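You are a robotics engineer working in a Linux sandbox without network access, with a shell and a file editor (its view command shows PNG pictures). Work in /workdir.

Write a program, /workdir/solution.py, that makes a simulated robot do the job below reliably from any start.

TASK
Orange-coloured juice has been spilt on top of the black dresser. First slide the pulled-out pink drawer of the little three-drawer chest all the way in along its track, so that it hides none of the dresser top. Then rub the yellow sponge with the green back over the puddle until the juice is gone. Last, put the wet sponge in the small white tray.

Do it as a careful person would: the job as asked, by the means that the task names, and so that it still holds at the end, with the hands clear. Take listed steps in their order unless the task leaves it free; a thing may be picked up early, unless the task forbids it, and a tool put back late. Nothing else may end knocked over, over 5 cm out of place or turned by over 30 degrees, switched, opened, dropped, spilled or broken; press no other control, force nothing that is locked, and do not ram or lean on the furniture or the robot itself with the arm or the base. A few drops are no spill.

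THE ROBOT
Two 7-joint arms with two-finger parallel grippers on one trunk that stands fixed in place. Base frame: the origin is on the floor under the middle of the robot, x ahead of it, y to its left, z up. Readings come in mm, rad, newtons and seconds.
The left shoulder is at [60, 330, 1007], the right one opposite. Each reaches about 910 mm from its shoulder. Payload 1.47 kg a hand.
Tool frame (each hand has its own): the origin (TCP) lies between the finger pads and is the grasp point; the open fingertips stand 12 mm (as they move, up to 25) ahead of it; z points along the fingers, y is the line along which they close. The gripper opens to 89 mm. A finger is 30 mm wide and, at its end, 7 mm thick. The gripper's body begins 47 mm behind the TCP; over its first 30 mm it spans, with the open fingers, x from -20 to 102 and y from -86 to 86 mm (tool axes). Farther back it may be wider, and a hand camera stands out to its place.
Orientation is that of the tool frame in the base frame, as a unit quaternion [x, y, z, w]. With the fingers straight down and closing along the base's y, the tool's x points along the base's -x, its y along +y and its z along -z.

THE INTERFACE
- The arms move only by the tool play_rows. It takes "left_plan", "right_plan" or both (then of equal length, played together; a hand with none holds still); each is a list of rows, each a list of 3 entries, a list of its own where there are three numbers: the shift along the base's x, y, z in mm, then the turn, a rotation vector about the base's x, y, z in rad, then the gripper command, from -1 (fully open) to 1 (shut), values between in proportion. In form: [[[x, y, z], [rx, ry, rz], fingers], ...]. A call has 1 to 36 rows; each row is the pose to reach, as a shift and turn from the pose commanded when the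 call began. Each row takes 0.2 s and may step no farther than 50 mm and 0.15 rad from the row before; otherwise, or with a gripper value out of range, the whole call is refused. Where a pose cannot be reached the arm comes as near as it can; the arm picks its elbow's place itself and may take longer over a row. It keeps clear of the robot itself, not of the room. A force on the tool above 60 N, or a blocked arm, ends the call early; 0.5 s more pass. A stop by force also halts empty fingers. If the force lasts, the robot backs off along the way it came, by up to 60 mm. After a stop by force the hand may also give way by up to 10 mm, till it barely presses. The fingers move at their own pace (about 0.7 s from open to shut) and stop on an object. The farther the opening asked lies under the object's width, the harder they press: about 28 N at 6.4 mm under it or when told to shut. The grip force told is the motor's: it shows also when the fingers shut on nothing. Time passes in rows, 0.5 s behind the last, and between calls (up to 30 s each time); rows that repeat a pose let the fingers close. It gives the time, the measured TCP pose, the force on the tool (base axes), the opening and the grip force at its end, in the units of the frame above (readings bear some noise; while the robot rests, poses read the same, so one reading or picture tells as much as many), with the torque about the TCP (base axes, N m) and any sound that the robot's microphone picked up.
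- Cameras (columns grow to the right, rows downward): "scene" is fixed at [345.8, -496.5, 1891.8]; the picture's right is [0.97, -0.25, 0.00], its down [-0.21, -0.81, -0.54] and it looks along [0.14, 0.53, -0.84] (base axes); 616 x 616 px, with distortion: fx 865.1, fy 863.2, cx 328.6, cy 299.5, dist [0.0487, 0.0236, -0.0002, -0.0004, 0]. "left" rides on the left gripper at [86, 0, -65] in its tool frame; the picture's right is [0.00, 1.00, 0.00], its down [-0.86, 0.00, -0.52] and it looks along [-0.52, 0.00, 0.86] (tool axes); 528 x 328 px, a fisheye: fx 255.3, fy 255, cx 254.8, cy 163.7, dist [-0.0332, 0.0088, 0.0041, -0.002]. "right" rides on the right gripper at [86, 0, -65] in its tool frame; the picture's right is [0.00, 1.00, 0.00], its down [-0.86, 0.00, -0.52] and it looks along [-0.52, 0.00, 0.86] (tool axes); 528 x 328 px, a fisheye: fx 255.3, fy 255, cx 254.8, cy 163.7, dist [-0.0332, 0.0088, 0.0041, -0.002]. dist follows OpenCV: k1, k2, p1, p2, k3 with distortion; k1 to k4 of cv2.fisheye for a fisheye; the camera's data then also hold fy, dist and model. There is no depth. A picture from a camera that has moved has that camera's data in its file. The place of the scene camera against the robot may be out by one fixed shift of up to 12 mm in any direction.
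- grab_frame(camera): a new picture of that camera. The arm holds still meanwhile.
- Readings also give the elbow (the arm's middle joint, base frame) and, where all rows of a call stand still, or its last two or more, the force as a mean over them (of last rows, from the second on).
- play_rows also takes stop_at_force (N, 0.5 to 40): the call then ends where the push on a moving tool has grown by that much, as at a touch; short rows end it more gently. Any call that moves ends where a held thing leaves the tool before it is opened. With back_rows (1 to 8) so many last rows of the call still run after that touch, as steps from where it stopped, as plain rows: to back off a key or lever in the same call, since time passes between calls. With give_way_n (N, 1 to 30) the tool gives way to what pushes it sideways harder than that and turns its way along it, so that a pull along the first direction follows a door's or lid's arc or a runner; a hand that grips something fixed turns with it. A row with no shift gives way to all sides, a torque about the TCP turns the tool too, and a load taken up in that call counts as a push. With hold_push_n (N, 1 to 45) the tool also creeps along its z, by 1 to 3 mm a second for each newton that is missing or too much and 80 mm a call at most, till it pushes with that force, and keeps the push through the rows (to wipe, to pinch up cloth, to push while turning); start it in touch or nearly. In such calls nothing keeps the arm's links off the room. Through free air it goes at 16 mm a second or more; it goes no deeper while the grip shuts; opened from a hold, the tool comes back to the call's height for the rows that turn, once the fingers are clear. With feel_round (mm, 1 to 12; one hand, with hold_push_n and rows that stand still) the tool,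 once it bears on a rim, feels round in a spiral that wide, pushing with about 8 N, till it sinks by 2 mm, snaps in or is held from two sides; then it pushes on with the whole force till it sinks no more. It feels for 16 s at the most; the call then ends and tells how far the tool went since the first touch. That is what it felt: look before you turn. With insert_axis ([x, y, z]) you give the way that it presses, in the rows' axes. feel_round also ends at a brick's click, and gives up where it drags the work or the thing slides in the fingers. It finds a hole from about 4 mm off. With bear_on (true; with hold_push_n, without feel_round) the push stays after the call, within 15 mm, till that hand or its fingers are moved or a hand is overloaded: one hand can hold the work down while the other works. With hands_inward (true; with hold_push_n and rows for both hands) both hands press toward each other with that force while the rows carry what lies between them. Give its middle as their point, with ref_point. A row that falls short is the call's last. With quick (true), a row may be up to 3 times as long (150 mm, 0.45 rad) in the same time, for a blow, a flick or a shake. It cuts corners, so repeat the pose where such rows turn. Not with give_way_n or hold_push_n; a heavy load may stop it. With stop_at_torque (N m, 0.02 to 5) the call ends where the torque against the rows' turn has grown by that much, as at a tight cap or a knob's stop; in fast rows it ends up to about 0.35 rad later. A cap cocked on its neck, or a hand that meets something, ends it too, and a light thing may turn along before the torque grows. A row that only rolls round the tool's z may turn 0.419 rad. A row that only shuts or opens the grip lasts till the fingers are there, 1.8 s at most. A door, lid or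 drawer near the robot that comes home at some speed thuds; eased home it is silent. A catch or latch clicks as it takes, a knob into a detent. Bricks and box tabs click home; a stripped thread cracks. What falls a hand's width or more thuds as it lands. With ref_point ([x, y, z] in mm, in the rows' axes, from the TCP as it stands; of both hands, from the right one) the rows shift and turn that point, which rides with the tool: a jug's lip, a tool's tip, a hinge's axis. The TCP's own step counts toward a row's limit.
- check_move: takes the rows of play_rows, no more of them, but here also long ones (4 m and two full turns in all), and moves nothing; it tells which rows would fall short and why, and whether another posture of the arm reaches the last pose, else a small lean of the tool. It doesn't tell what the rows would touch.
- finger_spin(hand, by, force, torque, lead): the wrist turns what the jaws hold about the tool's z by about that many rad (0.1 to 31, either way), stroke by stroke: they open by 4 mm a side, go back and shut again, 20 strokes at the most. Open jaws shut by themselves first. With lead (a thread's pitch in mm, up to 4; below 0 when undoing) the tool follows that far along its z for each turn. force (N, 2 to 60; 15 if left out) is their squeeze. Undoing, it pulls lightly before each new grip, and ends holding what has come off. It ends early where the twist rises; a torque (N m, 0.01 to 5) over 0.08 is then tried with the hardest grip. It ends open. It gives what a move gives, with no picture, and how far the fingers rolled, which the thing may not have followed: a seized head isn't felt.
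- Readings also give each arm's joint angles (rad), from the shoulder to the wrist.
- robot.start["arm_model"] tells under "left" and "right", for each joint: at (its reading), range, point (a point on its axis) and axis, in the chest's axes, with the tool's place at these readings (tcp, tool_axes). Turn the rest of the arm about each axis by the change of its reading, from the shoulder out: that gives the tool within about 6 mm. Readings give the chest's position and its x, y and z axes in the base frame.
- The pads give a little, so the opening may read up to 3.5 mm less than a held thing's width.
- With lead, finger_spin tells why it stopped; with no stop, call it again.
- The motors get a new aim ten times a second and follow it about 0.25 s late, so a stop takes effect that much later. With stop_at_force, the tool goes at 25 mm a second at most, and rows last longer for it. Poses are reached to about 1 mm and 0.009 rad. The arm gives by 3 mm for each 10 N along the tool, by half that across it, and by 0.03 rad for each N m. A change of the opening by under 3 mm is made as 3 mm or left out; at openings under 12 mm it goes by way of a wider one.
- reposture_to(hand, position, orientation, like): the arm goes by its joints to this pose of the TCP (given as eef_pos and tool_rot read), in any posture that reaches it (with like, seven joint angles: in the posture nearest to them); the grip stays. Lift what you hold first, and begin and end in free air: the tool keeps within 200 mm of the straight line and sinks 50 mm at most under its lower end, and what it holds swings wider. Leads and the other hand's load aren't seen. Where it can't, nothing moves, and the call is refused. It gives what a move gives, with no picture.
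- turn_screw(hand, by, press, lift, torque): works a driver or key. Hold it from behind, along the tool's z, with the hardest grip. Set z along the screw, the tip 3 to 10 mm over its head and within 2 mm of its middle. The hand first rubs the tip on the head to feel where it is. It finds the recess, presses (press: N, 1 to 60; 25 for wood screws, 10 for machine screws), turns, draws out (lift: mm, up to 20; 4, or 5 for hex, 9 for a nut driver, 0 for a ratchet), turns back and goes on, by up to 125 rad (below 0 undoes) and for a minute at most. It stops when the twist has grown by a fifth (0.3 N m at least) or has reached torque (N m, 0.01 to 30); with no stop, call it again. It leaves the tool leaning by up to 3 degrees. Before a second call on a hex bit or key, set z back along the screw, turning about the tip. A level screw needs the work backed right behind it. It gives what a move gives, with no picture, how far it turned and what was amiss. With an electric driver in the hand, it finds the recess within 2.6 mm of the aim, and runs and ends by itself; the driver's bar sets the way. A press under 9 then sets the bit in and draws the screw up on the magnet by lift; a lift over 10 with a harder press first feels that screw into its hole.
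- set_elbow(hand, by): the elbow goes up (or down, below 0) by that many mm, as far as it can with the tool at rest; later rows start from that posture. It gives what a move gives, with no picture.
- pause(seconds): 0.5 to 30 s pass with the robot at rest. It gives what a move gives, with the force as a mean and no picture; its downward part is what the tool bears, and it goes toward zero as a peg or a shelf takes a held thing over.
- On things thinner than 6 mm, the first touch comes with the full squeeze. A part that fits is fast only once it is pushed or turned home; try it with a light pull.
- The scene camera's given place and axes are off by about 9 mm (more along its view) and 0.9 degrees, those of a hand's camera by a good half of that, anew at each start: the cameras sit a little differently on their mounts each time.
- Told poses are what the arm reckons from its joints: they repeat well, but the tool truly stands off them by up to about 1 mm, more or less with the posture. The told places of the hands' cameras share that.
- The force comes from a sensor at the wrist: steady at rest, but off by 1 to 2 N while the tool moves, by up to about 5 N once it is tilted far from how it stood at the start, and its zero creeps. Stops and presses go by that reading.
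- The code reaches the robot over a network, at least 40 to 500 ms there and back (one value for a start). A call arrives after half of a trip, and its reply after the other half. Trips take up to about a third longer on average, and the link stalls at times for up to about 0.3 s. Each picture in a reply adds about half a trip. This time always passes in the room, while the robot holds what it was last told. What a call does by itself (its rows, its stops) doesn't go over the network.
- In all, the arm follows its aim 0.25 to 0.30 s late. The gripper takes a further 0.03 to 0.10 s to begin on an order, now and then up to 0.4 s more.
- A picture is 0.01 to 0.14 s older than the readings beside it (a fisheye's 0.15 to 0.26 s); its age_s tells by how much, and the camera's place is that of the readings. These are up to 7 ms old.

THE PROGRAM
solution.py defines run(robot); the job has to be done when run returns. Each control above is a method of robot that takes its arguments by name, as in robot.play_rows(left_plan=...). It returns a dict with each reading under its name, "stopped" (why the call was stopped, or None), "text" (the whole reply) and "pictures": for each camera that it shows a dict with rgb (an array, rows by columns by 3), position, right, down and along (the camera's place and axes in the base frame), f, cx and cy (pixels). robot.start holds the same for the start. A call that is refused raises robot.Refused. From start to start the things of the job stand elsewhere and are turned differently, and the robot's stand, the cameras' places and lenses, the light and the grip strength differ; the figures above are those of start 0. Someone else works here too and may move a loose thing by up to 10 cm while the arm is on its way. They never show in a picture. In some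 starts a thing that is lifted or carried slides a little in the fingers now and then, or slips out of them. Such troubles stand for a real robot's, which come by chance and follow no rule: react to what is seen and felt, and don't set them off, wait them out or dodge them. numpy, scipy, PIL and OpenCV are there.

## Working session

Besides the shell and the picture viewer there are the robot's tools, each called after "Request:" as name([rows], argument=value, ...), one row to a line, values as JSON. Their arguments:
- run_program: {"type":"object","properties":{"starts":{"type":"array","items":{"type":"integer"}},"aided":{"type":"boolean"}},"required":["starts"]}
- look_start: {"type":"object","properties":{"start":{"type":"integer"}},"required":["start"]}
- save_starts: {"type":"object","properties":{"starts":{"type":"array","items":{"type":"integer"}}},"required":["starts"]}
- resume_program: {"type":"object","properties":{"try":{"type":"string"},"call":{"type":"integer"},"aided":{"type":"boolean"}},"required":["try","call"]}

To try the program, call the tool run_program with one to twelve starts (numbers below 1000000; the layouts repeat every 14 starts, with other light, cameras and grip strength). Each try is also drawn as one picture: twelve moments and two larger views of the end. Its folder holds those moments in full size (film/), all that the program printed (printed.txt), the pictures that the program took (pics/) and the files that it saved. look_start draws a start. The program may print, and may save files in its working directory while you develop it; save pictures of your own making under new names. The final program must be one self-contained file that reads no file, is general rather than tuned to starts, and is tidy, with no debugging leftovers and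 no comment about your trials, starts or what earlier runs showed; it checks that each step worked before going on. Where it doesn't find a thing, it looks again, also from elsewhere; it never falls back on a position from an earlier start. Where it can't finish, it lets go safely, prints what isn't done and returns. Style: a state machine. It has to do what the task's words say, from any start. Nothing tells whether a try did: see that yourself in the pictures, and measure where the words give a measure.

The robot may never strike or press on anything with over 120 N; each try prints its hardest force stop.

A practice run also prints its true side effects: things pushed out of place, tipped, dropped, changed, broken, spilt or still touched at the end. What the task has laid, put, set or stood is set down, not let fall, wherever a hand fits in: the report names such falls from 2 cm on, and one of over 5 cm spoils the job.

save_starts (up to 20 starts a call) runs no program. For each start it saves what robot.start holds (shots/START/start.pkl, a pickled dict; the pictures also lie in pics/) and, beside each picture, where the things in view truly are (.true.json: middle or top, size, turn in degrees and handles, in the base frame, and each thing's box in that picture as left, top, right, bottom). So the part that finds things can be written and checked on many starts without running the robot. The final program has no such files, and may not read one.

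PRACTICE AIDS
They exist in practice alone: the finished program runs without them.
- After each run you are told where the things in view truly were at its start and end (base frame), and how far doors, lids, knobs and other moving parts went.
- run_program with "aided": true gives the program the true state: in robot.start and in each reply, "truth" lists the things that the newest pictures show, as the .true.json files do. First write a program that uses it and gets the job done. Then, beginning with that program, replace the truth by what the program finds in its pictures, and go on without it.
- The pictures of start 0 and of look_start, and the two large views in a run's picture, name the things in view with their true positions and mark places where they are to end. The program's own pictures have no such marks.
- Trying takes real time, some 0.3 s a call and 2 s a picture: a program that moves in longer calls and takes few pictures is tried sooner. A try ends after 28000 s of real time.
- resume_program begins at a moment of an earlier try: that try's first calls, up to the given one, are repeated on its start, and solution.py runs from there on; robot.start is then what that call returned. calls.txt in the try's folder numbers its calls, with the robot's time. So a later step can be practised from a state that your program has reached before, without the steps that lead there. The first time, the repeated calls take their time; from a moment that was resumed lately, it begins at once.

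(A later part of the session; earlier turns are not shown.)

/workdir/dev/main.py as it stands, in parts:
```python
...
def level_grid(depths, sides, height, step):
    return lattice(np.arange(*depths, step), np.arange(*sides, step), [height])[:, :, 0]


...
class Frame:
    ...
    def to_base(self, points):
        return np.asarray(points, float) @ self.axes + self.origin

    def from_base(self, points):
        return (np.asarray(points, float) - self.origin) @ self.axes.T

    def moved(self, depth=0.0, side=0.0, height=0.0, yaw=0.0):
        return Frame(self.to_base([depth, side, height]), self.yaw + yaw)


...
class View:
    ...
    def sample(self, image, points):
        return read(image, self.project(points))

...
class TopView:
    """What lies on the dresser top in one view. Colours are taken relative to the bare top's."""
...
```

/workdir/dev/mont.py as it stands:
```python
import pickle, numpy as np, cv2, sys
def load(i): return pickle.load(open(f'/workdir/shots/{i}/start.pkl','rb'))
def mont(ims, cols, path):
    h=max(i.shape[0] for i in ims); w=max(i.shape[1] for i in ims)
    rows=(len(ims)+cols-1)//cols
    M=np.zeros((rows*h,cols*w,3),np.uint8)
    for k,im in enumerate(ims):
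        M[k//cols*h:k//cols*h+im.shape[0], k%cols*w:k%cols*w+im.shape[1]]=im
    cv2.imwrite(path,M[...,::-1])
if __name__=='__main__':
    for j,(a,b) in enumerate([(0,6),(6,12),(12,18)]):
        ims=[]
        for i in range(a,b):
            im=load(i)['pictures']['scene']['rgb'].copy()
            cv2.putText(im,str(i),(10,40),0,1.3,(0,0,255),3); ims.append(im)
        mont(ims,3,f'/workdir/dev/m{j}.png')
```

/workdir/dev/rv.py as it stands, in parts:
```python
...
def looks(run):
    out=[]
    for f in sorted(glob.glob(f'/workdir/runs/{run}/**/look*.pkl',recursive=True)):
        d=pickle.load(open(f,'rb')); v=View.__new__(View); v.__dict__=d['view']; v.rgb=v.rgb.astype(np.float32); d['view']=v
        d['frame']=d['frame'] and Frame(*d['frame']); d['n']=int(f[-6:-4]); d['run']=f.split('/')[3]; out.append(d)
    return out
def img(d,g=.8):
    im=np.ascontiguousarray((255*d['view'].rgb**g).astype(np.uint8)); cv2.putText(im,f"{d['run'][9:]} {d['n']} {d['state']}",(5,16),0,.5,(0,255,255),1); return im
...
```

```bash
cd /workdir && cat dev/hooks.py dev/build.sh dev/lg.sh dev/rv.py dev/geo.py; ls runs; ls dev
```

```text
# ======== development hooks
np.set_printoptions(precision=1, suppress=True, linewidth=220)
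_LOG = open("log.txt", "w")
def _log(*a):
    print(*a, file=_LOG, flush=True)
def _f(v):
    if v is None: return "None"
    if isinstance(v, Frame): return f"F{v.origin}{v.yaw:.1f}"
    if isinstance(v, (tuple, list)): return "(" + ",".join(_f(x) for x in v) + ")"
    v = np.asarray(v, float)
    if v.ndim == 0: return f"{v:.2f}"
    return str(v) if v.size <= 8 else f"<{v.shape} {v.min(0)}..{v.max(0)}>" if v.ndim == 2 and v.shape[1] <= 5 else f"<{v.shape}>"
def _wrap(owner, name):
    g = globals(); f = g[name] if owner is None else getattr(owner, name)
    def w(*a, **k):
        r = f(*a, **k); _log("     ", name, _f(r)); return r
    g.__setitem__(name, w) if owner is None else setattr(owner, name, w)
for _n in ("camera_error", "drawer_gap", "drawer_frame", "crossing", "climb", "rub_lap"): _wrap(None, _n)
for _n in ("sponge", "tray", "tray_end", "sponge_lead", "juice"): _wrap(TopView, _n)
for _n in ("slide", "lay_down"): _wrap(Planner, _n)
for _n in ("touch_down", "press"): _wrap(Hand, _n)
_J = []
_play = Hand.play
def _p(self, path, **o):
    ok = _play(self, path, **o); r = self.reading; F = _J[0].frame or BASE
    _log(f"  {self.name[0]} t={r['time_s']} aim", F.from_base(path[-1][:3]), f"yaw {path[-1][3]-F.yaw:.0f} off", F.from_base(self.told("eef_pos")) - F.from_base(path[-1][:3]),
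         "re %.3f" % np.linalg.norm(Rotation.from_matrix(tool_axes(*path[-1][3:]) @ self.axes().T).as_rotvec()), "F", self.told("ft_force"), "w", self.told("gripper_width"), self.told("grasp_force"), "q", self.told("joint angles"), r["stopped"] or "", r.get("sound", ""))
    if r["stopped"] and "stop_at_force" not in o: print("STOP", r["time_s"], r["stopped"])
    return ok
Hand.play = _p
_look = Hand.look
def _l(self):
    import pickle
    v = _look(self); j = _J[0]; _J.append(0)
    pickle.dump(dict(view={**v.__dict__, "rgb": v.rgb.astype(np.float16)}, frame=j.frame and (j.frame.origin, j.frame.yaw), aim=self.aim, state=j.state, hand=self.name, tcp=self.told("eef_pos"), axes=self.axes()), open(f"look{len(_J)-1:02d}.pkl", "wb"))
    _log("    look", len(_J) - 1)
    return v
Hand.look = _l
def _state(n):
    f = getattr(Job, n)
    def w(self):
        if not _J: _J.append(self)
        self.state = n
        t = max(self.left.reading["time_s"], self.right.reading["time_s"])
        _log(n, t, _f(self.frame)); b = self.film
        r = f(self); extra = ""
        if n == "check_juice" and b is not None and self.film is not None: extra = "(%.3f)" % (b - self.film).max(); _log("   film", extra)
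        print("".join(x[:2] for x in n.split("_")) + f"@{t:.0f}" + extra, end=" ")
        return r
    setattr(Job, n, w)
for _s in State:
    if _s is not State.DONE: _state(_s.name.lower())
cat /workdir/dev/main.py /workdir/dev/hooks.py $1 > /workdir/solution.py
# usage: lg.sh run from to
sed -n "/^$2/,/^$3/p" /workdir/runs/$1/log.txt | grep -vE "look|climb" | sed 's/ q \[[^]]*\]//; s/ re 0\.0[01][0-9]//; s/  */ /g; s/\[ /[/g' | cut -c1-${4:-150}
import sys; sys.path.insert(0,'/workdir/dev')
import pickle, glob
from main import *
from mont import mont
np.set_printoptions(precision=1,suppress=True,linewidth=200)
def looks(run):
    out=[]
    for f in sorted(glob.glob(f'/workdir/runs/{run}/**/look*.pkl',recursive=True)):
        d=pickle.load(open(f,'rb')); v=View.__new__(View); v.__dict__=d['view']; v.rgb=v.rgb.astype(np.float32); d['view']=v
        d['frame']=d['frame'] and Frame(*d['frame']); d['n']=int(f[-6:-4]); d['run']=f.split('/')[3]; out.append(d)
    return out
def img(d,g=.8):
    im=np.ascontiguousarray((255*d['view'].rgb**g).astype(np.uint8)); cv2.putText(im,f"{d['run'][9:]} {d['n']} {d['state']}",(5,16),0,.5,(0,255,255),1); return im
if __name__=='__main__':
    L=looks(sys.argv[1])
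    if len(sys.argv)>2: L=[d for d in L if d['state'] in sys.argv[2:] or str(d['n']) in sys.argv[2:]]
    mont([img(d) for d in L],3,'/workdir/dev/m0.png')
import numpy as np, cv2, pickle, json
from scipy.spatial.transform import Rotation as Rot
def load(i): return pickle.load(open(f'/workdir/shots/{i}/start.pkl','rb'))
def truth(i):
    T={}
    for c in ['scene','left','right']:
        for t in json.load(open(f'/workdir/shots/{i}/pics/000_{c}.true.json'))['things']: T.setdefault(t['name'],t)
    return T
def project(p,P):
    P=np.asarray(P,float); A=np.array([p['right'],p['down'],p['along']],float)
    Q=(P-np.array(p['position']))@A.T
    k=p['dist']
    if p['model']=='fisheye':
        r=np.hypot(Q[...,0],Q[...,1])+1e-9; th=np.arctan2(r,Q[...,2])
        d=th*(1+k[0]*th**2+k[1]*th**4+k[2]*th**6+k[3]*th**8)
        x=Q[...,0]/r*d; y=Q[...,1]/r*d
    else:
        a=Q[...,0]/Q[...,2]; b=Q[...,1]/Q[...,2]; r2=a*a+b*b
        s=1+k[0]*r2+k[1]*r2**2+k[4]*r2**3
        x=a*s+2*k[2]*a*b+k[3]*(r2+2*a*a); y=b*s+k[2]*(r2+2*b*b)+2*k[3]*a*b
    return np.stack([p['f']*x+p['cx'],p['fy']*y+p['cy']],-1)
def rays(p,uv):
    uv=np.asarray(uv,float).reshape(-1,1,2); K=np.array([[p['f'],0,p['cx']],[0,p['fy'],p['cy']],[0,0,1.]])
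    if p['model']=='fisheye': n=cv2.fisheye.undistortPoints(uv,K,np.array(p['dist'],float))
    else: n=cv2.undistortPoints(uv,K,np.array(p['dist'],float))
    n=n.reshape(-1,2); A=np.array([p['right'],p['down'],p['along']],float)
    d=np.c_[n,np.ones(len(n))]@A
    return d/np.linalg.norm(d,axis=1)[:,None]
def onz(p,uv,z):
    d=rays(p,uv); o=np.array(p['position']); return o+d*((z-o[2])/d[:,2])[:,None]
def tri(ps,uvs):
    A=np.zeros((3,3)); b=np.zeros(3)
    for p,uv in zip(ps,uvs):
        d=rays(p,uv)[0]; M=np.eye(3)-np.outer(d,d); A+=M; b+=M@np.array(p['position'])
    return np.linalg.solve(A,b)
def loadpic(path):
    p=json.load(open(path.replace('.png','.json'))); p['rgb']=cv2.imread(path)[...,::-1].copy(); return p
def ortho(p,org,ax,z,a0,a1,l0,l1,s=1.,grid=0):
    # rows: depth decreasing (far at top), cols: lateral decreasing (left at left)
    lat=np.array([-ax[1],ax[0],0]); A,Lx=np.meshgrid(np.arange(a1,a0,-s),np.arange(l1,l0,-s),indexing='ij')
    P=np.array([org[0],org[1],z])+A[...,None]*ax+Lx[...,None]*lat
    uv=project(p,P).astype(np.float32); im=cv2.remap(p['rgb'],uv[...,0],uv[...,1],cv2.INTER_LINEAR)
    if grid:
        for a in range(int(np.ceil(a0/grid))*grid,a1,grid):
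            y=int((a1-a)/s); im[y:y+1,::3]=(0,255,255); cv2.putText(im,str(a),(0,y),0,.35,(0,255,255))
        for l in range(int(np.ceil(l0/grid))*grid,l1,grid):
            x=int((l1-l)/s); im[::3,x:x+1]=(0,255,255); cv2.putText(im,str(l),(x,10),0,.35,(0,255,255))
    return im
def frame(T):
    d=T['pink mini drawer']; h=np.array(d['handles'][0]); ax=-np.array(d['axis']); ax/=np.linalg.norm(ax); lat=np.array([-ax[1],ax[0],0])
    z0=h[2]-59; o=h+ax*d['now']; o[2]=z0
    return o,ax,lat,d['now']
003_start15
004_start15
005_start8
006_start8
011_start0
011_start1
011_start10
011_start13
011_start2
011_start3
011_start4
011_start5
011_start6
011_start7
011_start8
011_start9
012_start100
012_start101
013_start100
013_start101
build.sh
col.py
geo.py
hooks.py
kin.py
lg.sh
lib.py
m0.png
m1.png
m2.png
main.py
mont.py
rv.py
show.py
t1.py
t2.py
t3.py
t4.py
t5.py
t6.py
t7.py
t8.py
tab.py
v1.py
v2.py
vis.py
```

```bash
cd /workdir && ls runs/013_start100 runs/013_start101 runs/011_start0 && python3 dev/rv.py '013*' survey check_juice approach_tray && python3 -c "
import cv2; im=cv2.imread('/workdir/dev/m0.png'); print(im.shape)"; cat dev/mont.py; cat dev/t7.py; nproc
```

```text
runs/011_start0:
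calls.txt
film.png
printed.txt
solution.py

runs/013_start100:
calls.txt
film
film.png
log.txt
look01.pkl
look02.pkl
look03.pkl
look04.pkl
look05.pkl
look06.pkl
look07.pkl
look08.pkl
look09.pkl
look10.pkl
look11.pkl
look12.pkl
look13.pkl
look14.pkl
look15.pkl
look16.pkl
look17.pkl
look18.pkl
look19.pkl
look20.pkl
pics
printed.txt
solution.py

runs/013_start101:
calls.txt
film
film.png
log.txt
look01.pkl
look02.pkl
look03.pkl
look04.pkl
look05.pkl
look06.pkl
look07.pkl
look08.pkl
look09.pkl
look10.pkl
look11.pkl
look12.pkl
look13.pkl
look14.pkl
look15.pkl
look16.pkl
look17.pkl
look18.pkl
look19.pkl
look20.pkl
look21.pkl
look22.pkl
look23.pkl
look24.pkl
look25.pkl
look26.pkl
look27.pkl
look28.pkl
look29.pkl
pics
printed.txt
solution.py
(2952, 1584, 3)
import pickle, numpy as np, cv2, sys
def load(i): return pickle.load(open(f'/workdir/shots/{i}/start.pkl','rb'))
def mont(ims, cols, path):
    h=max(i.shape[0] for i in ims); w=max(i.shape[1] for i in ims)
    rows=(len(ims)+cols-1)//cols
    M=np.zeros((rows*h,cols*w,3),np.uint8)
    for k,im in enumerate(ims):
        M[k//cols*h:k//cols*h+im.shape[0], k%cols*w:k%cols*w+im.shape[1]]=im
    cv2.imwrite(path,M[...,::-1])
if __name__=='__main__':
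    for j,(a,b) in enumerate([(0,6),(6,12),(12,18)]):
        ims=[]
        for i in range(a,b):
            im=load(i)['pictures']['scene']['rgb'].copy()
            cv2.putText(im,str(i),(10,40),0,1.3,(0,0,255),3); ims.append(im)
        mont(ims,3,f'/workdir/dev/m{j}.png')
import sys; sys.path.insert(0,'dev')
from geo import truth, frame, load
from main import *
import time
np.set_printoptions(precision=0,suppress=True,linewidth=200)
def tp(t,F):
    if 'yaw' in t: return np.r_[F.from_base(t['centre'])[:2],24,t['yaw']-F.yaw]
    c=F.from_base(np.array([list(c[:2])+[0] for c in t['corners']])); e=max([c[1]-c[0],c[2]-c[1]],key=np.linalg.norm)
    return np.r_[F.from_base(t['centre'])[:2],31,(np.degrees(np.arctan2(e[1],e[0]))+90)%180-90]
if __name__=='__main__':
  E=[]; RR=[]
  for i in range(100):
    T=truth(i); o,ax,lat,now=frame(T); F=Frame(o,np.degrees(np.arctan2(ax[1],ax[0])))
    V=[View(p) for p in load(i)['pictures'].values()]
    b=crossing([v.ray(m[1]) for v in V if (m:=drawer_masks(v))])
    if b is not None: E.append(F.from_base(b))
    F=F.moved(depth=3); sp,tr=tp(T['sponge'],F),tp(T['drip tray'],F); P=Planner(F,tr)
    (h,),(s,)=P.grips(sp); t0=time.time(); sl=None if s>=0 else P.slide(sp); t1=time.time()-t0
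    ld=Planner(F).lay_down(tr,5); lap=rub_lap(np.array([[-111,30,0],[-21,128,0]]),5); RR.append(P.spare_reach(lap).min())
    if i<14 or (s<0 and sl is None) or ld is None or RR[-1]<3: print(i,'sp',sp,'slack %.0f'%s,'' if s>=0 else None if sl is None else (sl[0],sl[-1]-sl[0]),'%.1fs'%t1,'tray',tr,'lay',ld if ld is None else (round(ld[3]),round((ld[3]-tr[3]+90)%180-90)),'rub reach %.0f'%RR[-1])
  E=np.array(E); print(len(E),E.mean(0),E.std(0),E.min(0),E.max(0)); print(lap)
2
```

```bash
cd /workdir && python3 - <<'E'
import sys; sys.path.insert(0,'dev')
from rv import *
L=[d for d in looks('013*') if d['hand']=='left']
for d in L: print(d['run'][9:],d['n'],d['state'],end=' | ')
a=[d for d in L if d['run'].endswith('100') and d['n']>=6]
mont([cv2.resize(img(d),None,fx=.75,fy=.75) for d in a],4,'dev/m0.png')
a=[d for d in L if d['run'].endswith('101') and d['n']>=6]
mont([cv2.resize(img(d),None,fx=.75,fy=.75) for d in a],4,'dev/m1.png')
E
```

```text
100 1 find_chest | 100 6 survey | 100 7 approach_sponge | 100 8 survey | 100 9 approach_sponge | 100 10 survey | 100 11 approach_sponge | 100 12 check_juice | 100 13 check_juice | 100 14 check_juice | 100 15 approach_tray | 100 16 approach_tray | 100 17 survey | 100 18 survey | 100 19 survey | 100 20 survey | 101 1 find_chest | 101 6 survey | 101 7 approach_sponge | 101 8 approach_sponge | 101 9 check_juice | 101 10 survey | 101 11 approach_sponge | 101 12 approach_sponge | 101 13 check_juice | 101 14 survey | 101 15 approach_sponge | 101 16 approach_sponge | 101 17 check_juice | 101 18 check_juice | 101 19 check_juice | 101 20 survey | 101 21 approach_sponge | 101 22 approach_sponge | 101 23 check_juice | 101 24 survey | 101 25 approach_sponge | 101 26 check_juice | 101 27 approach_tray | 101 28 approach_tray | 101 29 survey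 | 
```

View /workdir/dev/m0.png

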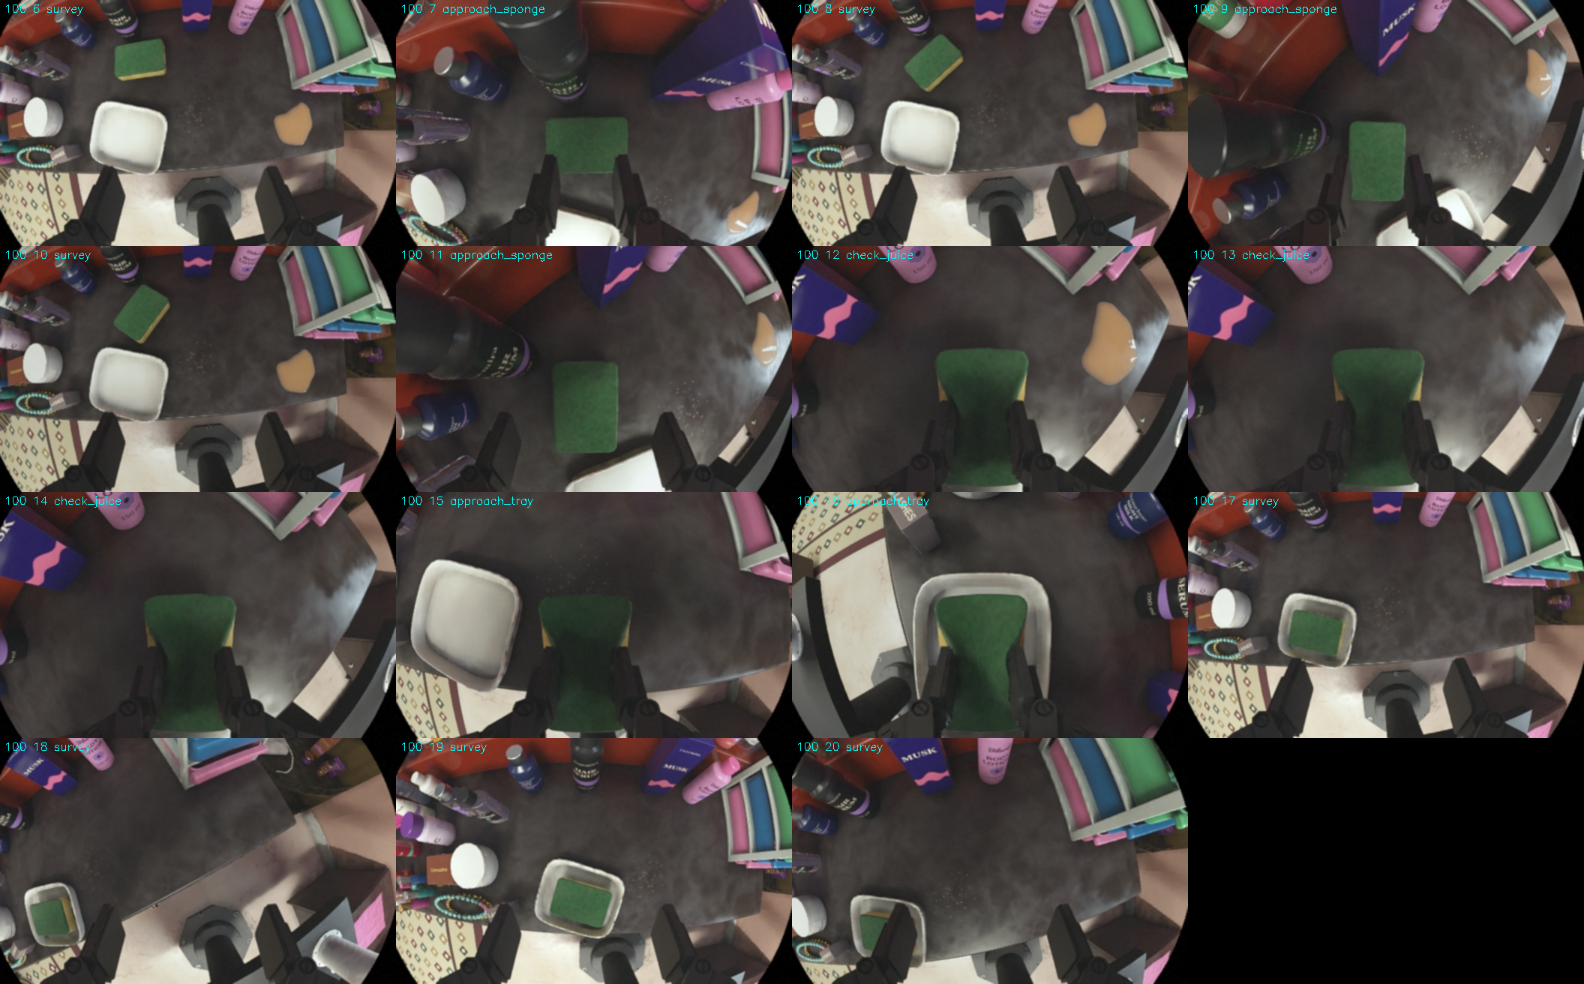

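View /workdir/dev/m1.png

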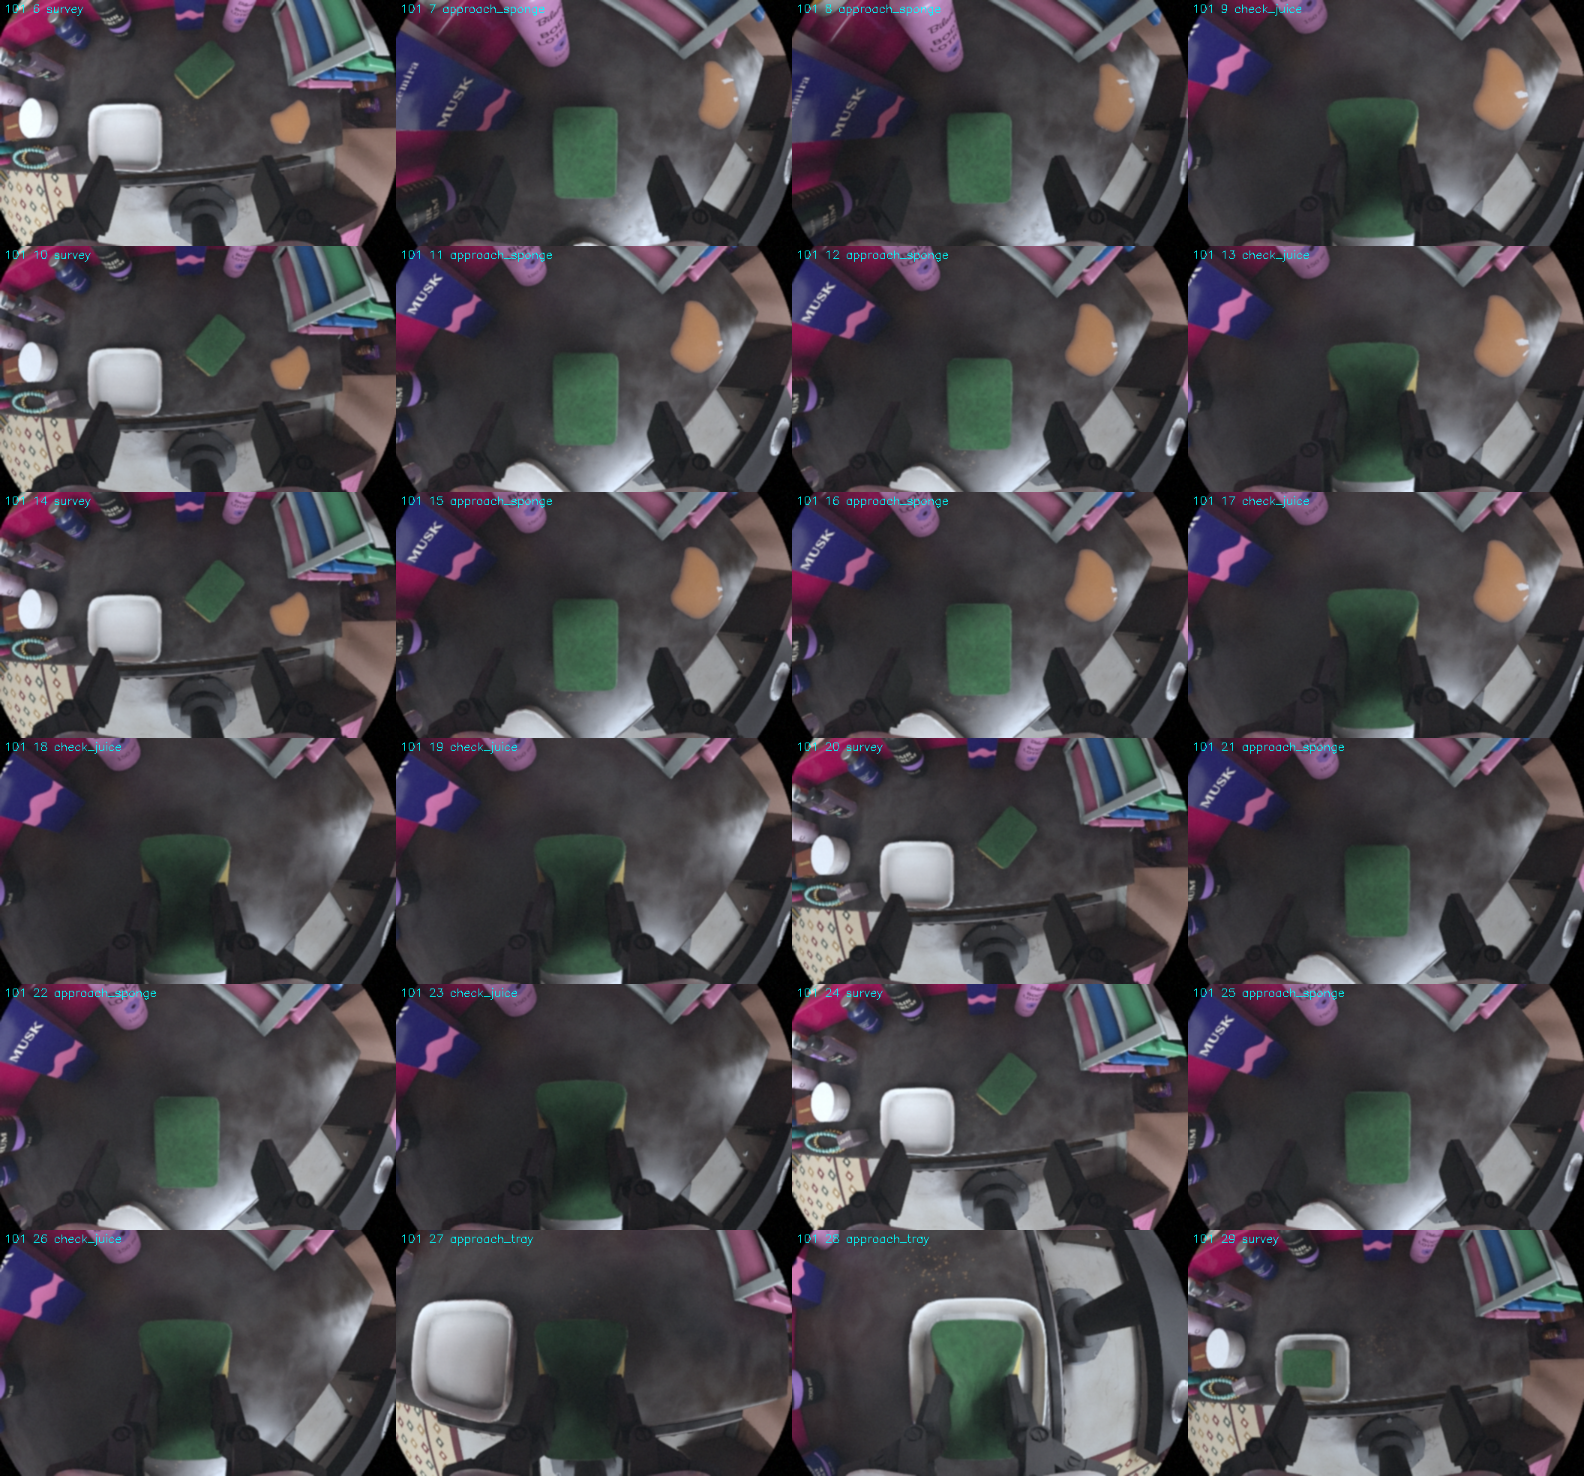

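```bash
cd /workdir && python3 - <<'E'
import sys; sys.path.insert(0,'dev')
from rv import *
np.set_printoptions(precision=2,suppress=True,linewidth=250)
L=[d for d in looks('013*') if d['state'] in('check_juice','approach_tray')]
for d in L:
    F=d['frame']; t=TopView(d['view'],F); hand=np.append(F.from_base(d['aim'][:3]),d['aim'][3]-F.yaw)
    strip=level_grid((-50,90),(-12,13),-6,1.0)
    P=F.moved(*hand).to_base(strip)
    a=t.view.sample(t.green-(t.red+t.blue)/2,P).mean(1)
    print(d['run'][9:],d['n'],(a[::5]*100).astype(int), strip[np.gradient(a).argmin(),0,0])
E
```

```text
100 12 [  0   0   0  -3  18  30  29  26  15  12  11  10  10  11  15  17  21  25  28  34  34  35  -9  -9  -9  -8  -9 -10] 57.0
100 13 [  0   0   0  -1   6  30  29  26  15  12  11  11  10  12  14  16  19  22  25  29  30  31 -10 -11 -11 -10 -10 -11] 57.0
100 14 [  0   0   0  -4  20  30  30  25  16  13  10  11  11  12  14  17  20  23  27  30  31  32 -10 -11 -11  -9  -9 -10] 57.0
100 15 [ 0  0  0  3 19 36 37 37 35 33 27 22 19 19 18 20 21 30 35 36 35 36  1  0  0  0  0  1] 57.0
100 16 [ 0  0  0  0  3 34 34 35 34 33 34 33 35 38 41 43 46 47 47 46 46 46  5  4  4  1  1  1] 58.0
101 9 [  0   0  -8   2  30  29  29  26  18  11   6   3   5   8  12  14  17  20  23  27  28  -5 -12 -12 -13 -13 -12 -12] 54.0
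101 13 [  0   0  -7  -2  30  30  29  27  19  11   6   5   6   9  12  14  18  21  25  27  29  -1 -11 -12 -11 -12 -12 -12] 54.0
101 17 [  0   0  -6   0  31  31  29  27  18  11   7   6   7  10  15  16  18  22  26  29  30   2 -10 -11 -11 -11 -12 -11] 55.0
101 18 [  0   0  -6  -3  32  32  32  29  21  13   9   8   9  10  14  17  17  21  24  26  28   7 -10 -10 -10 -11 -11 -10] 55.0
101 19 [  0   0  -7  -3  30  31  30  27  19  12   7   7   7  10  13  14  17  19  22  24  25   6 -11 -12 -12 -12 -11 -12] 55.0
101 23 [  0   0  -7  -3  32  32  32  29  21  14   9   8   9  11  16  16  19  21  24  26  28   1 -10 -11 -11 -11 -11 -11] 55.0
101 26 [  0   0  -8  -8  -5  30  29  26  21  11   5   8   8   8  10  13  16  18  22  24  26  26  -8 -12 -13 -13 -12 -13] 59.0
101 27 [ 0  0  7  6 11 33 32 33 32 28 24 21 17 17 18 19 22 25 29 31 32 33  6  3  3  2  2  2] 59.0
101 28 [ 0  0  2  3  8 36 34 34 31 31 32 33 33 37 42 45 49 49 48 47 47 47  6  6  6  2  3  2] 58.0
```

```bash
cd /workdir && cat runs/013_start100/printed.txt; sh dev/lg.sh 013_start100 survey zzz 130 | head -120
```

```text
fich@0 medr@7 pudr@12 chdr@24 pudr@26 chdr@36 su@41 apsp@44 slsp@46 su@58 apsp@62 slsp@65 su@75 apsp@80 grsp@82 chju@95 ru@98 chju@126(0.607) ru@128 chju@157(0.043) aptr@159 laintr@167 Giving up: the sponge is not to be seen.
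Not done: the sponge is not in the tray.
survey 41.3 F[595.7 -230.1 877.9]-1.1
 l t=43.5 aim [-90. 300. 245.] yaw -5 off [-0.4 0.1 0.3] F [-0.1 0.1 -0.1] w 88.9 0.0 
 tray [-54.4 415.5 18. 72. ]
 sponge [88.1 378.8 38.8 -89.5]
 juice (<(10, 3) [-111. -78. 0.]..[-106. -77. 0.]>,<(5684, 3) [-102. 35. 0.]..[-18. 130. 0.]>)
approach_sponge 43.5 F[595.7 -230.1 871.9]-1.1
 slide <(6, 4) [44.1 324.5 58.8 0. ]..[68.1 378.6 58.8 45. ]>
 l t=46.3 aim [68.1 378.6 145. ] yaw 0 off [-0.8 0.1 -0.5] F [-0.3 0.1 -0.2] w 35.9 0.0 
 sponge [91.1 379.5 33.2 -89.5]
slide_sponge 46.3 F[595.7 -230.1 871.9]-1.1
 l t=48.4 aim [68.1 378.6 70.8] yaw 0 off [-0.6 0.3 -0.4] F [-0.1 0.2 -0.3] w 35.9 0.1 
 l t=50.2 aim [68.1 378.6 51.8] yaw 0 off [0.3 -0.1 2.5] F [-0.8 0.3 3.7] w 35.9 0.4 
 l t=51.5 aim [68.1 378.6 48.3] yaw 0 off [0.2 -0.7 3.8] F [-0.7 0.4 5.3] w 35.9 0.1 
 l t=52.9 aim [68.1 378.6 46.2] yaw 0 off [0.7 -0.2 5.1] F [-1.1 0.4 6.1] w 35.9 1.1 
 press 46.19
 l t=56.1 aim [44.1 324.5 46.2] yaw 45 off [0. 1.1 2.5] F [-1.6 1.2 3.8] w 35.9 0.2 
 l t=57.8 aim [44.1 324.5 115. ] yaw 45 off [-0.4 -0.1 0. ] F [-0.4 -0.2 -0.3] w 35.9 0.0 
survey 57.8 F[595.7 -230.1 871.9]-1.1
 l t=60.4 aim [-90. 300. 245.] yaw -5 off [-0.3 0.3 0.2] F [0. -0.4 0. ] w 35.9 0.0 
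 l t=62.1 aim [-90. 300. 245.] yaw -5 off [-0.1 0.3 0.1] F [0. -0.3 -0.1] w 88.9 0.0 
 tray [-54. 415.5 24. 72. ]
 sponge [78.8 375.8 39.2 -52. ]
approach_sponge 62.1 F[595.7 -230.1 871.9]-1.1
 slide <(6, 4) [68.8 375.8 58.8 -50. ]..[78.8 375.8 58.8 -35. ]>
 l t=64.9 aim [78.8 375.8 145. ] yaw -50 off [-0.4 0.4 0.3] F [0.4 0.2 -0.5] w 35.6 0.1 
 sponge [82.5 373.9 33.5 -50.5]
slide_sponge 64.9 F[595.7 -230.1 871.9]-1.1
 l t=67.0 aim [78.8 375.8 70.8] yaw -50 off [-0.4 0.5 0. ] F [0.3 -0.4 -0.2] w 35.6 0.0 
 l t=68.8 aim [78.8 375.8 51.8] yaw -50 off [0.6 0.2 2.4] F [0. 0.2 3.8] w 35.9 0.2 
 l t=70.2 aim [78.8 375.8 48.3] yaw -50 off [0.6 0.3 4. ] F [-0.4 0.2 5.4] w 35.9 0.2 
 l t=71.5 aim [78.8 375.8 46.2] yaw -50 off [0.7 0.2 5.1] F [-0.3 0.1 6.1] w 35.9 0.4 
 press 46.19
 l t=73.7 aim [68.8 375.8 46.2] yaw -35 off [2.4 0.5 5.9] F [2.4 -0.4 5.3] w 35.6 0.9 
 l t=75.4 aim [68.8 375.8 115. ] yaw -35 off [0.1 0.9 -0.2] F [0.2 -0.5 -0.1] w 35.6 0.0 
survey 75.4 F[595.7 -230.1 871.9]-1.1
 l t=77.8 aim [-90. 300. 245.] yaw -5 off [-0.2 0.3 -0.3] F [-0.2 -0.4 -0.1] w 35.6 0.1 
 l t=79.5 aim [-90. 300. 245.] yaw -5 off [-0.1 0.4 -0.4] F [-0.2 -0.4 -0.1] w 88.9 0.2 
 tray [-54. 415.1 24. 71.5]
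 sponge [70.9 376.5 39.2 -40. ]
approach_sponge 79.5 F[595.7 -230.1 871.9]-1.1
 l t=82.3 aim [67. 379.7 115. ] yaw -40 off [0.3 0.7 -0.1] F [0. -0.2 -0.2] w 88.9 0.0 
 sponge [73.9 376.1 31.2 -40. ]
grip_sponge 82.3 F[595.7 -230.1 871.9]-1.1
 l t=84.4 aim [67. 379.7 64.2] yaw -40 off [0. 0.6 -0.4] F [0.2 -0.3 -0.2] w 88.9 0.0 
 l t=89.4 aim [67. 379.7 6.2] yaw -40 off [-0.1 -0.4 12.8] F [0.3 -0.3 0.4] w 88.9 0.4 stopped in row 21 (left hand): the force on
 touch_down 19.01
 l t=90.9 aim [67. 379.3 37. ] yaw -40 off [-0. 0.8 0.2] F [0.2 0. -0.3] w 88.9 0.0 
 l t=93.7 aim [67. 379.3 37. ] yaw -40 off [0.3 1.3 4.1] F [-0.8 0.4 5. ] w 36.4 7.7 
 l t=95.2 aim [67. 379.3 78. ] yaw -40 off [0.2 0.5 -0.3] F [0.4 -0.3 -0.3] w 35.9 5.7 
check_juice 95.2 F[595.7 -230.1 872.7]-1.1
 l t=97.8 aim [-8. 237.5 78. ] yaw -45 off [-0.4 0.5 -0.4] F [0.3 0.1 -0.2] w 35.9 6.1 
 sponge_lead 11.00
 juice (<(5166, 3) [-98. 34. 0.]..[-18. 125. 0.]>)
rub 97.8 F[595.7 -230.1 872.7]-1.1
 rub_lap <(5, 4) [-83.2 30. 37. -45. ]..[-56.7 153. 37. -45. ]>
 l t=100.2 aim [-56.7 153. 78. ] yaw -45 off [-0.1 0.7 -0.5] F [0.4 0.1 -0.1] w 35.9 6.1 
 l t=101.6 aim [-56.7 153. 57. ] yaw -45 off [-0.3 0.6 0. ] F [0.3 0.1 0. ] w 35.9 6.3 
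 l t=103.3 aim [-56.7 153. 37. ] yaw -45 off [0.5 0.1 4.4] F [-0.8 1. 5.6] w 36.4 8.1 
 press 37.00
 l t=110.9 aim [-56.7 153. 37. ] yaw -45 off [-1.6 -1.4 3.9] F [-3.4 -0.2 5.2] w 36.4 7.8 
 l t=124.8 aim [-56.7 153. 37. ] yaw -45 off [-2. -1.5 4. ] F [-3.2 -0.6 5. ] w 36.4 8.0 
 l t=126.3 aim [-56.7 153. 78. ] yaw -45 off [0.3 1.3 0. ] F [0.3 -0.2 -0.1] w 35.9 6.2 
check_juice 126.3 F[595.7 -230.1 872.7]-1.1
 l t=128.5 aim [-8. 237.5 78. ] yaw -45 off [0.3 0.6 -0.7] F [0.4 -0.2 -0.6] w 35.9 6.6 
 sponge_lead 11.00
 juice ()
 film (0.607)
rub 128.5 F[595.7 -230.1 872.7]-1.1
 rub_lap <(5, 4) [-83.2 30. 37. -45. ]..[-56.7 153. 37. -45. ]>
 l t=130.9 aim [-56.7 153. 78. ] yaw -45 off [-0. 0.9 0.5] F [0.5 -0.2 -0.6] w 35.9 6.5 
 l t=132.3 aim [-56.7 153. 57. ] yaw -45 off [-0.3 0.8 0.3] F [0.2 -0.4 -0.6] w 35.9 6.2 
 l t=134.1 aim [-56.7 153. 37. ] yaw -45 off [1.1 0.3 4.6] F [-0.9 0.9 4.8] w 36.4 8.7 
 press 37.00
 l t=141.6 aim [-56.7 153. 37. ] yaw -45 off [-1.5 -0.9 4.4] F [-3.3 -0.5 4.8] w 36.4 8.1 
 l t=155.5 aim [-56.7 153. 37. ] yaw -45 off [-1.5 -1.3 4.3] F [-2.8 -0.5 4.8] w 36.4 7.9 
 l t=157.1 aim [-56.7 153. 78. ] yaw -45 off [0.1 0.9 0.1] F [0.4 -0.2 -0.9] w 35.9 6.7 
check_juice 157.1 F[595.7 -230.1 872.7]-1.1
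 l t=159.2 aim [-8. 237.5 78. ] yaw -45 off [-0.3 0.9 0.2] F [0.3 -0.1 -0.6] w 35.9 6.4 
 sponge_lead 11.00
 juice ()
 film (0.043)
approach_tray 159.2 F[595.7 -230.1 872.7]-1.1
 l t=161.8 aim [-95. 275.1 78. ] yaw 0 off [-0.1 0.7 0. ] F [0.3 -0.3 -0.7] w 35.9 6.4 
 sponge_lead 12.00
 tray [-54.8 414.8 22.5 72.5]
 lay_down [-58.4 403.3 37. 72.5]
 l t=165.4 aim [-58.4 403.3 78. ] yaw 72 off [-0.6 0.6 0. ] F [0.2 -0.2 -0.6] w 35.9 6.8 
 sponge_lead 13.00
 tray_end [-57.4 415.1 24. 73. ]
 l t=167.0 aim [-61.3 402.7 72. ] yaw 72 off [-0.3 0.2 0.2] F [0.1 -0.4 -0.5] w 35.9 7.0 
lay_in_tray 167.0 F[595.7 -230.1 872.7]-1.1
 l t=170.3 aim [-61.3 402.7 33. ] yaw 72 off [0.2 -0.2 16.6] F [-0.5 -0.5 1.6] w 35.9 6.8 stopped in row 13 (left hand): the force
 touch_down 49.63
 l t=171.8 aim [-61.1 402.6 49.6] yaw 72 off [-0.1 0.9 -0.8] F [-0.4 -0.4 -0.2] w 69.9 0.0 
 l t=173.6 aim [-61.1 402.6 115. ] yaw 72 off [-0. 0.4 -0.5] F [-0.4 -0.4 -0.5] w 69.9 0.1 
survey 173.6 F[595.7 -230.1 872.7]-1.1
 l t=177.0 aim [-90. 300. 245.] yaw -5 off [-0.1 0.8 -0.8] F [0.1 0. -0.2] w 69.9 0.1 
 l t=178.5 aim [-90. 300. 245.] yaw -5 off [-0.1 0.8 -0.8] F [0. -0.2 -0.1] w 88.9 0.1 
 tray None
 sponge [-57.8 409.5 39.2 73.5]
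 l t=181.1 aim [-140. 150. 200.] yaw -30 off [0.2 0.9 -0.4] F [0.1 -0.2 -0.4] w 88.9 0.1 
 tray None
 sponge [-58.9 403.1 39.2 73.5]
 l t=184.1 aim [-40. 400. 245.] yaw 0 off [-0.1 1. -0.4] F [0.1 -0.3 -0.4] w 88.9 0.0 
 tray None
 sponge [-57.4 411.8 39.2 73. ]
 l t=186.6 aim [-30. 240. 190.] yaw -15 off [-0. 0.5 -0.9] F [0.2 -0.1 -0.4] w 88.9 0.0 
 tray None
 sponge None
 l t=188.2 aim [-30. 240. 190.] yaw -15 off [-0. 0.6 -0.8] F [0.3 0. -0.4] w 88.9 0.1 
 l t=190.0 aim [-90. 300. 245.] yaw -5 off [0.6 1.5 -0.1] F [0.4 -0.3 -0.4] w 88.9 0.1 
 l t=192.1 aim [-213.5 426.3 257.3] yaw -9 off [-0.4 0.6 -0.8] F [0.1 -0.3 -0.5] w 88.9 0.0 
```

```bash
cd /workdir && cat > dev/ortho.py <<'E'
import sys; sys.path.insert(0,'/workdir/dev')
from rv import *
def ort(d,gain=None):
    g=level_grid((-140,20),(-70,210),0,.7)[::-1,::-1]
    c=d['view'].sample(d['view'].rgb,d['frame'].to_base(g))
    m=np.median(c[60:170,80:260].reshape(-1,3),0)
    l=np.log((c+.02)/(m+.02)); y=l.mean(-1,keepdims=True)
    im=np.ascontiguousarray(np.clip(128+160*y+500*(l-y),0,255).astype(np.uint8))
    cv2.putText(im,f"{d['run'][9:]} {d['n']} {d['state']}",(5,16),0,.5,(0,255,255),1); return im
if __name__=='__main__':
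    L=[d for d in looks(sys.argv[1]) if d['state'] in sys.argv[2:] or str(d['n']) in sys.argv[2:]]
    mont([ort(d) for d in L],4,'/workdir/dev/m0.png')
E
python3 - <<'E'
import sys; sys.path.insert(0,'/workdir/dev')
from ortho import *
L=looks('013*')
a=[d for d in L if d['run'].endswith('100') and d['n'] in(10,12,13,14,15,17,18,20)]+[d for d in L if d['run'].endswith('101') and d['n'] in(14,17,18,19,26,27,20,29)]
mont([ort(d) for d in a],4,'/workdir/dev/m0.png')
E
```

```text
(no output)
```

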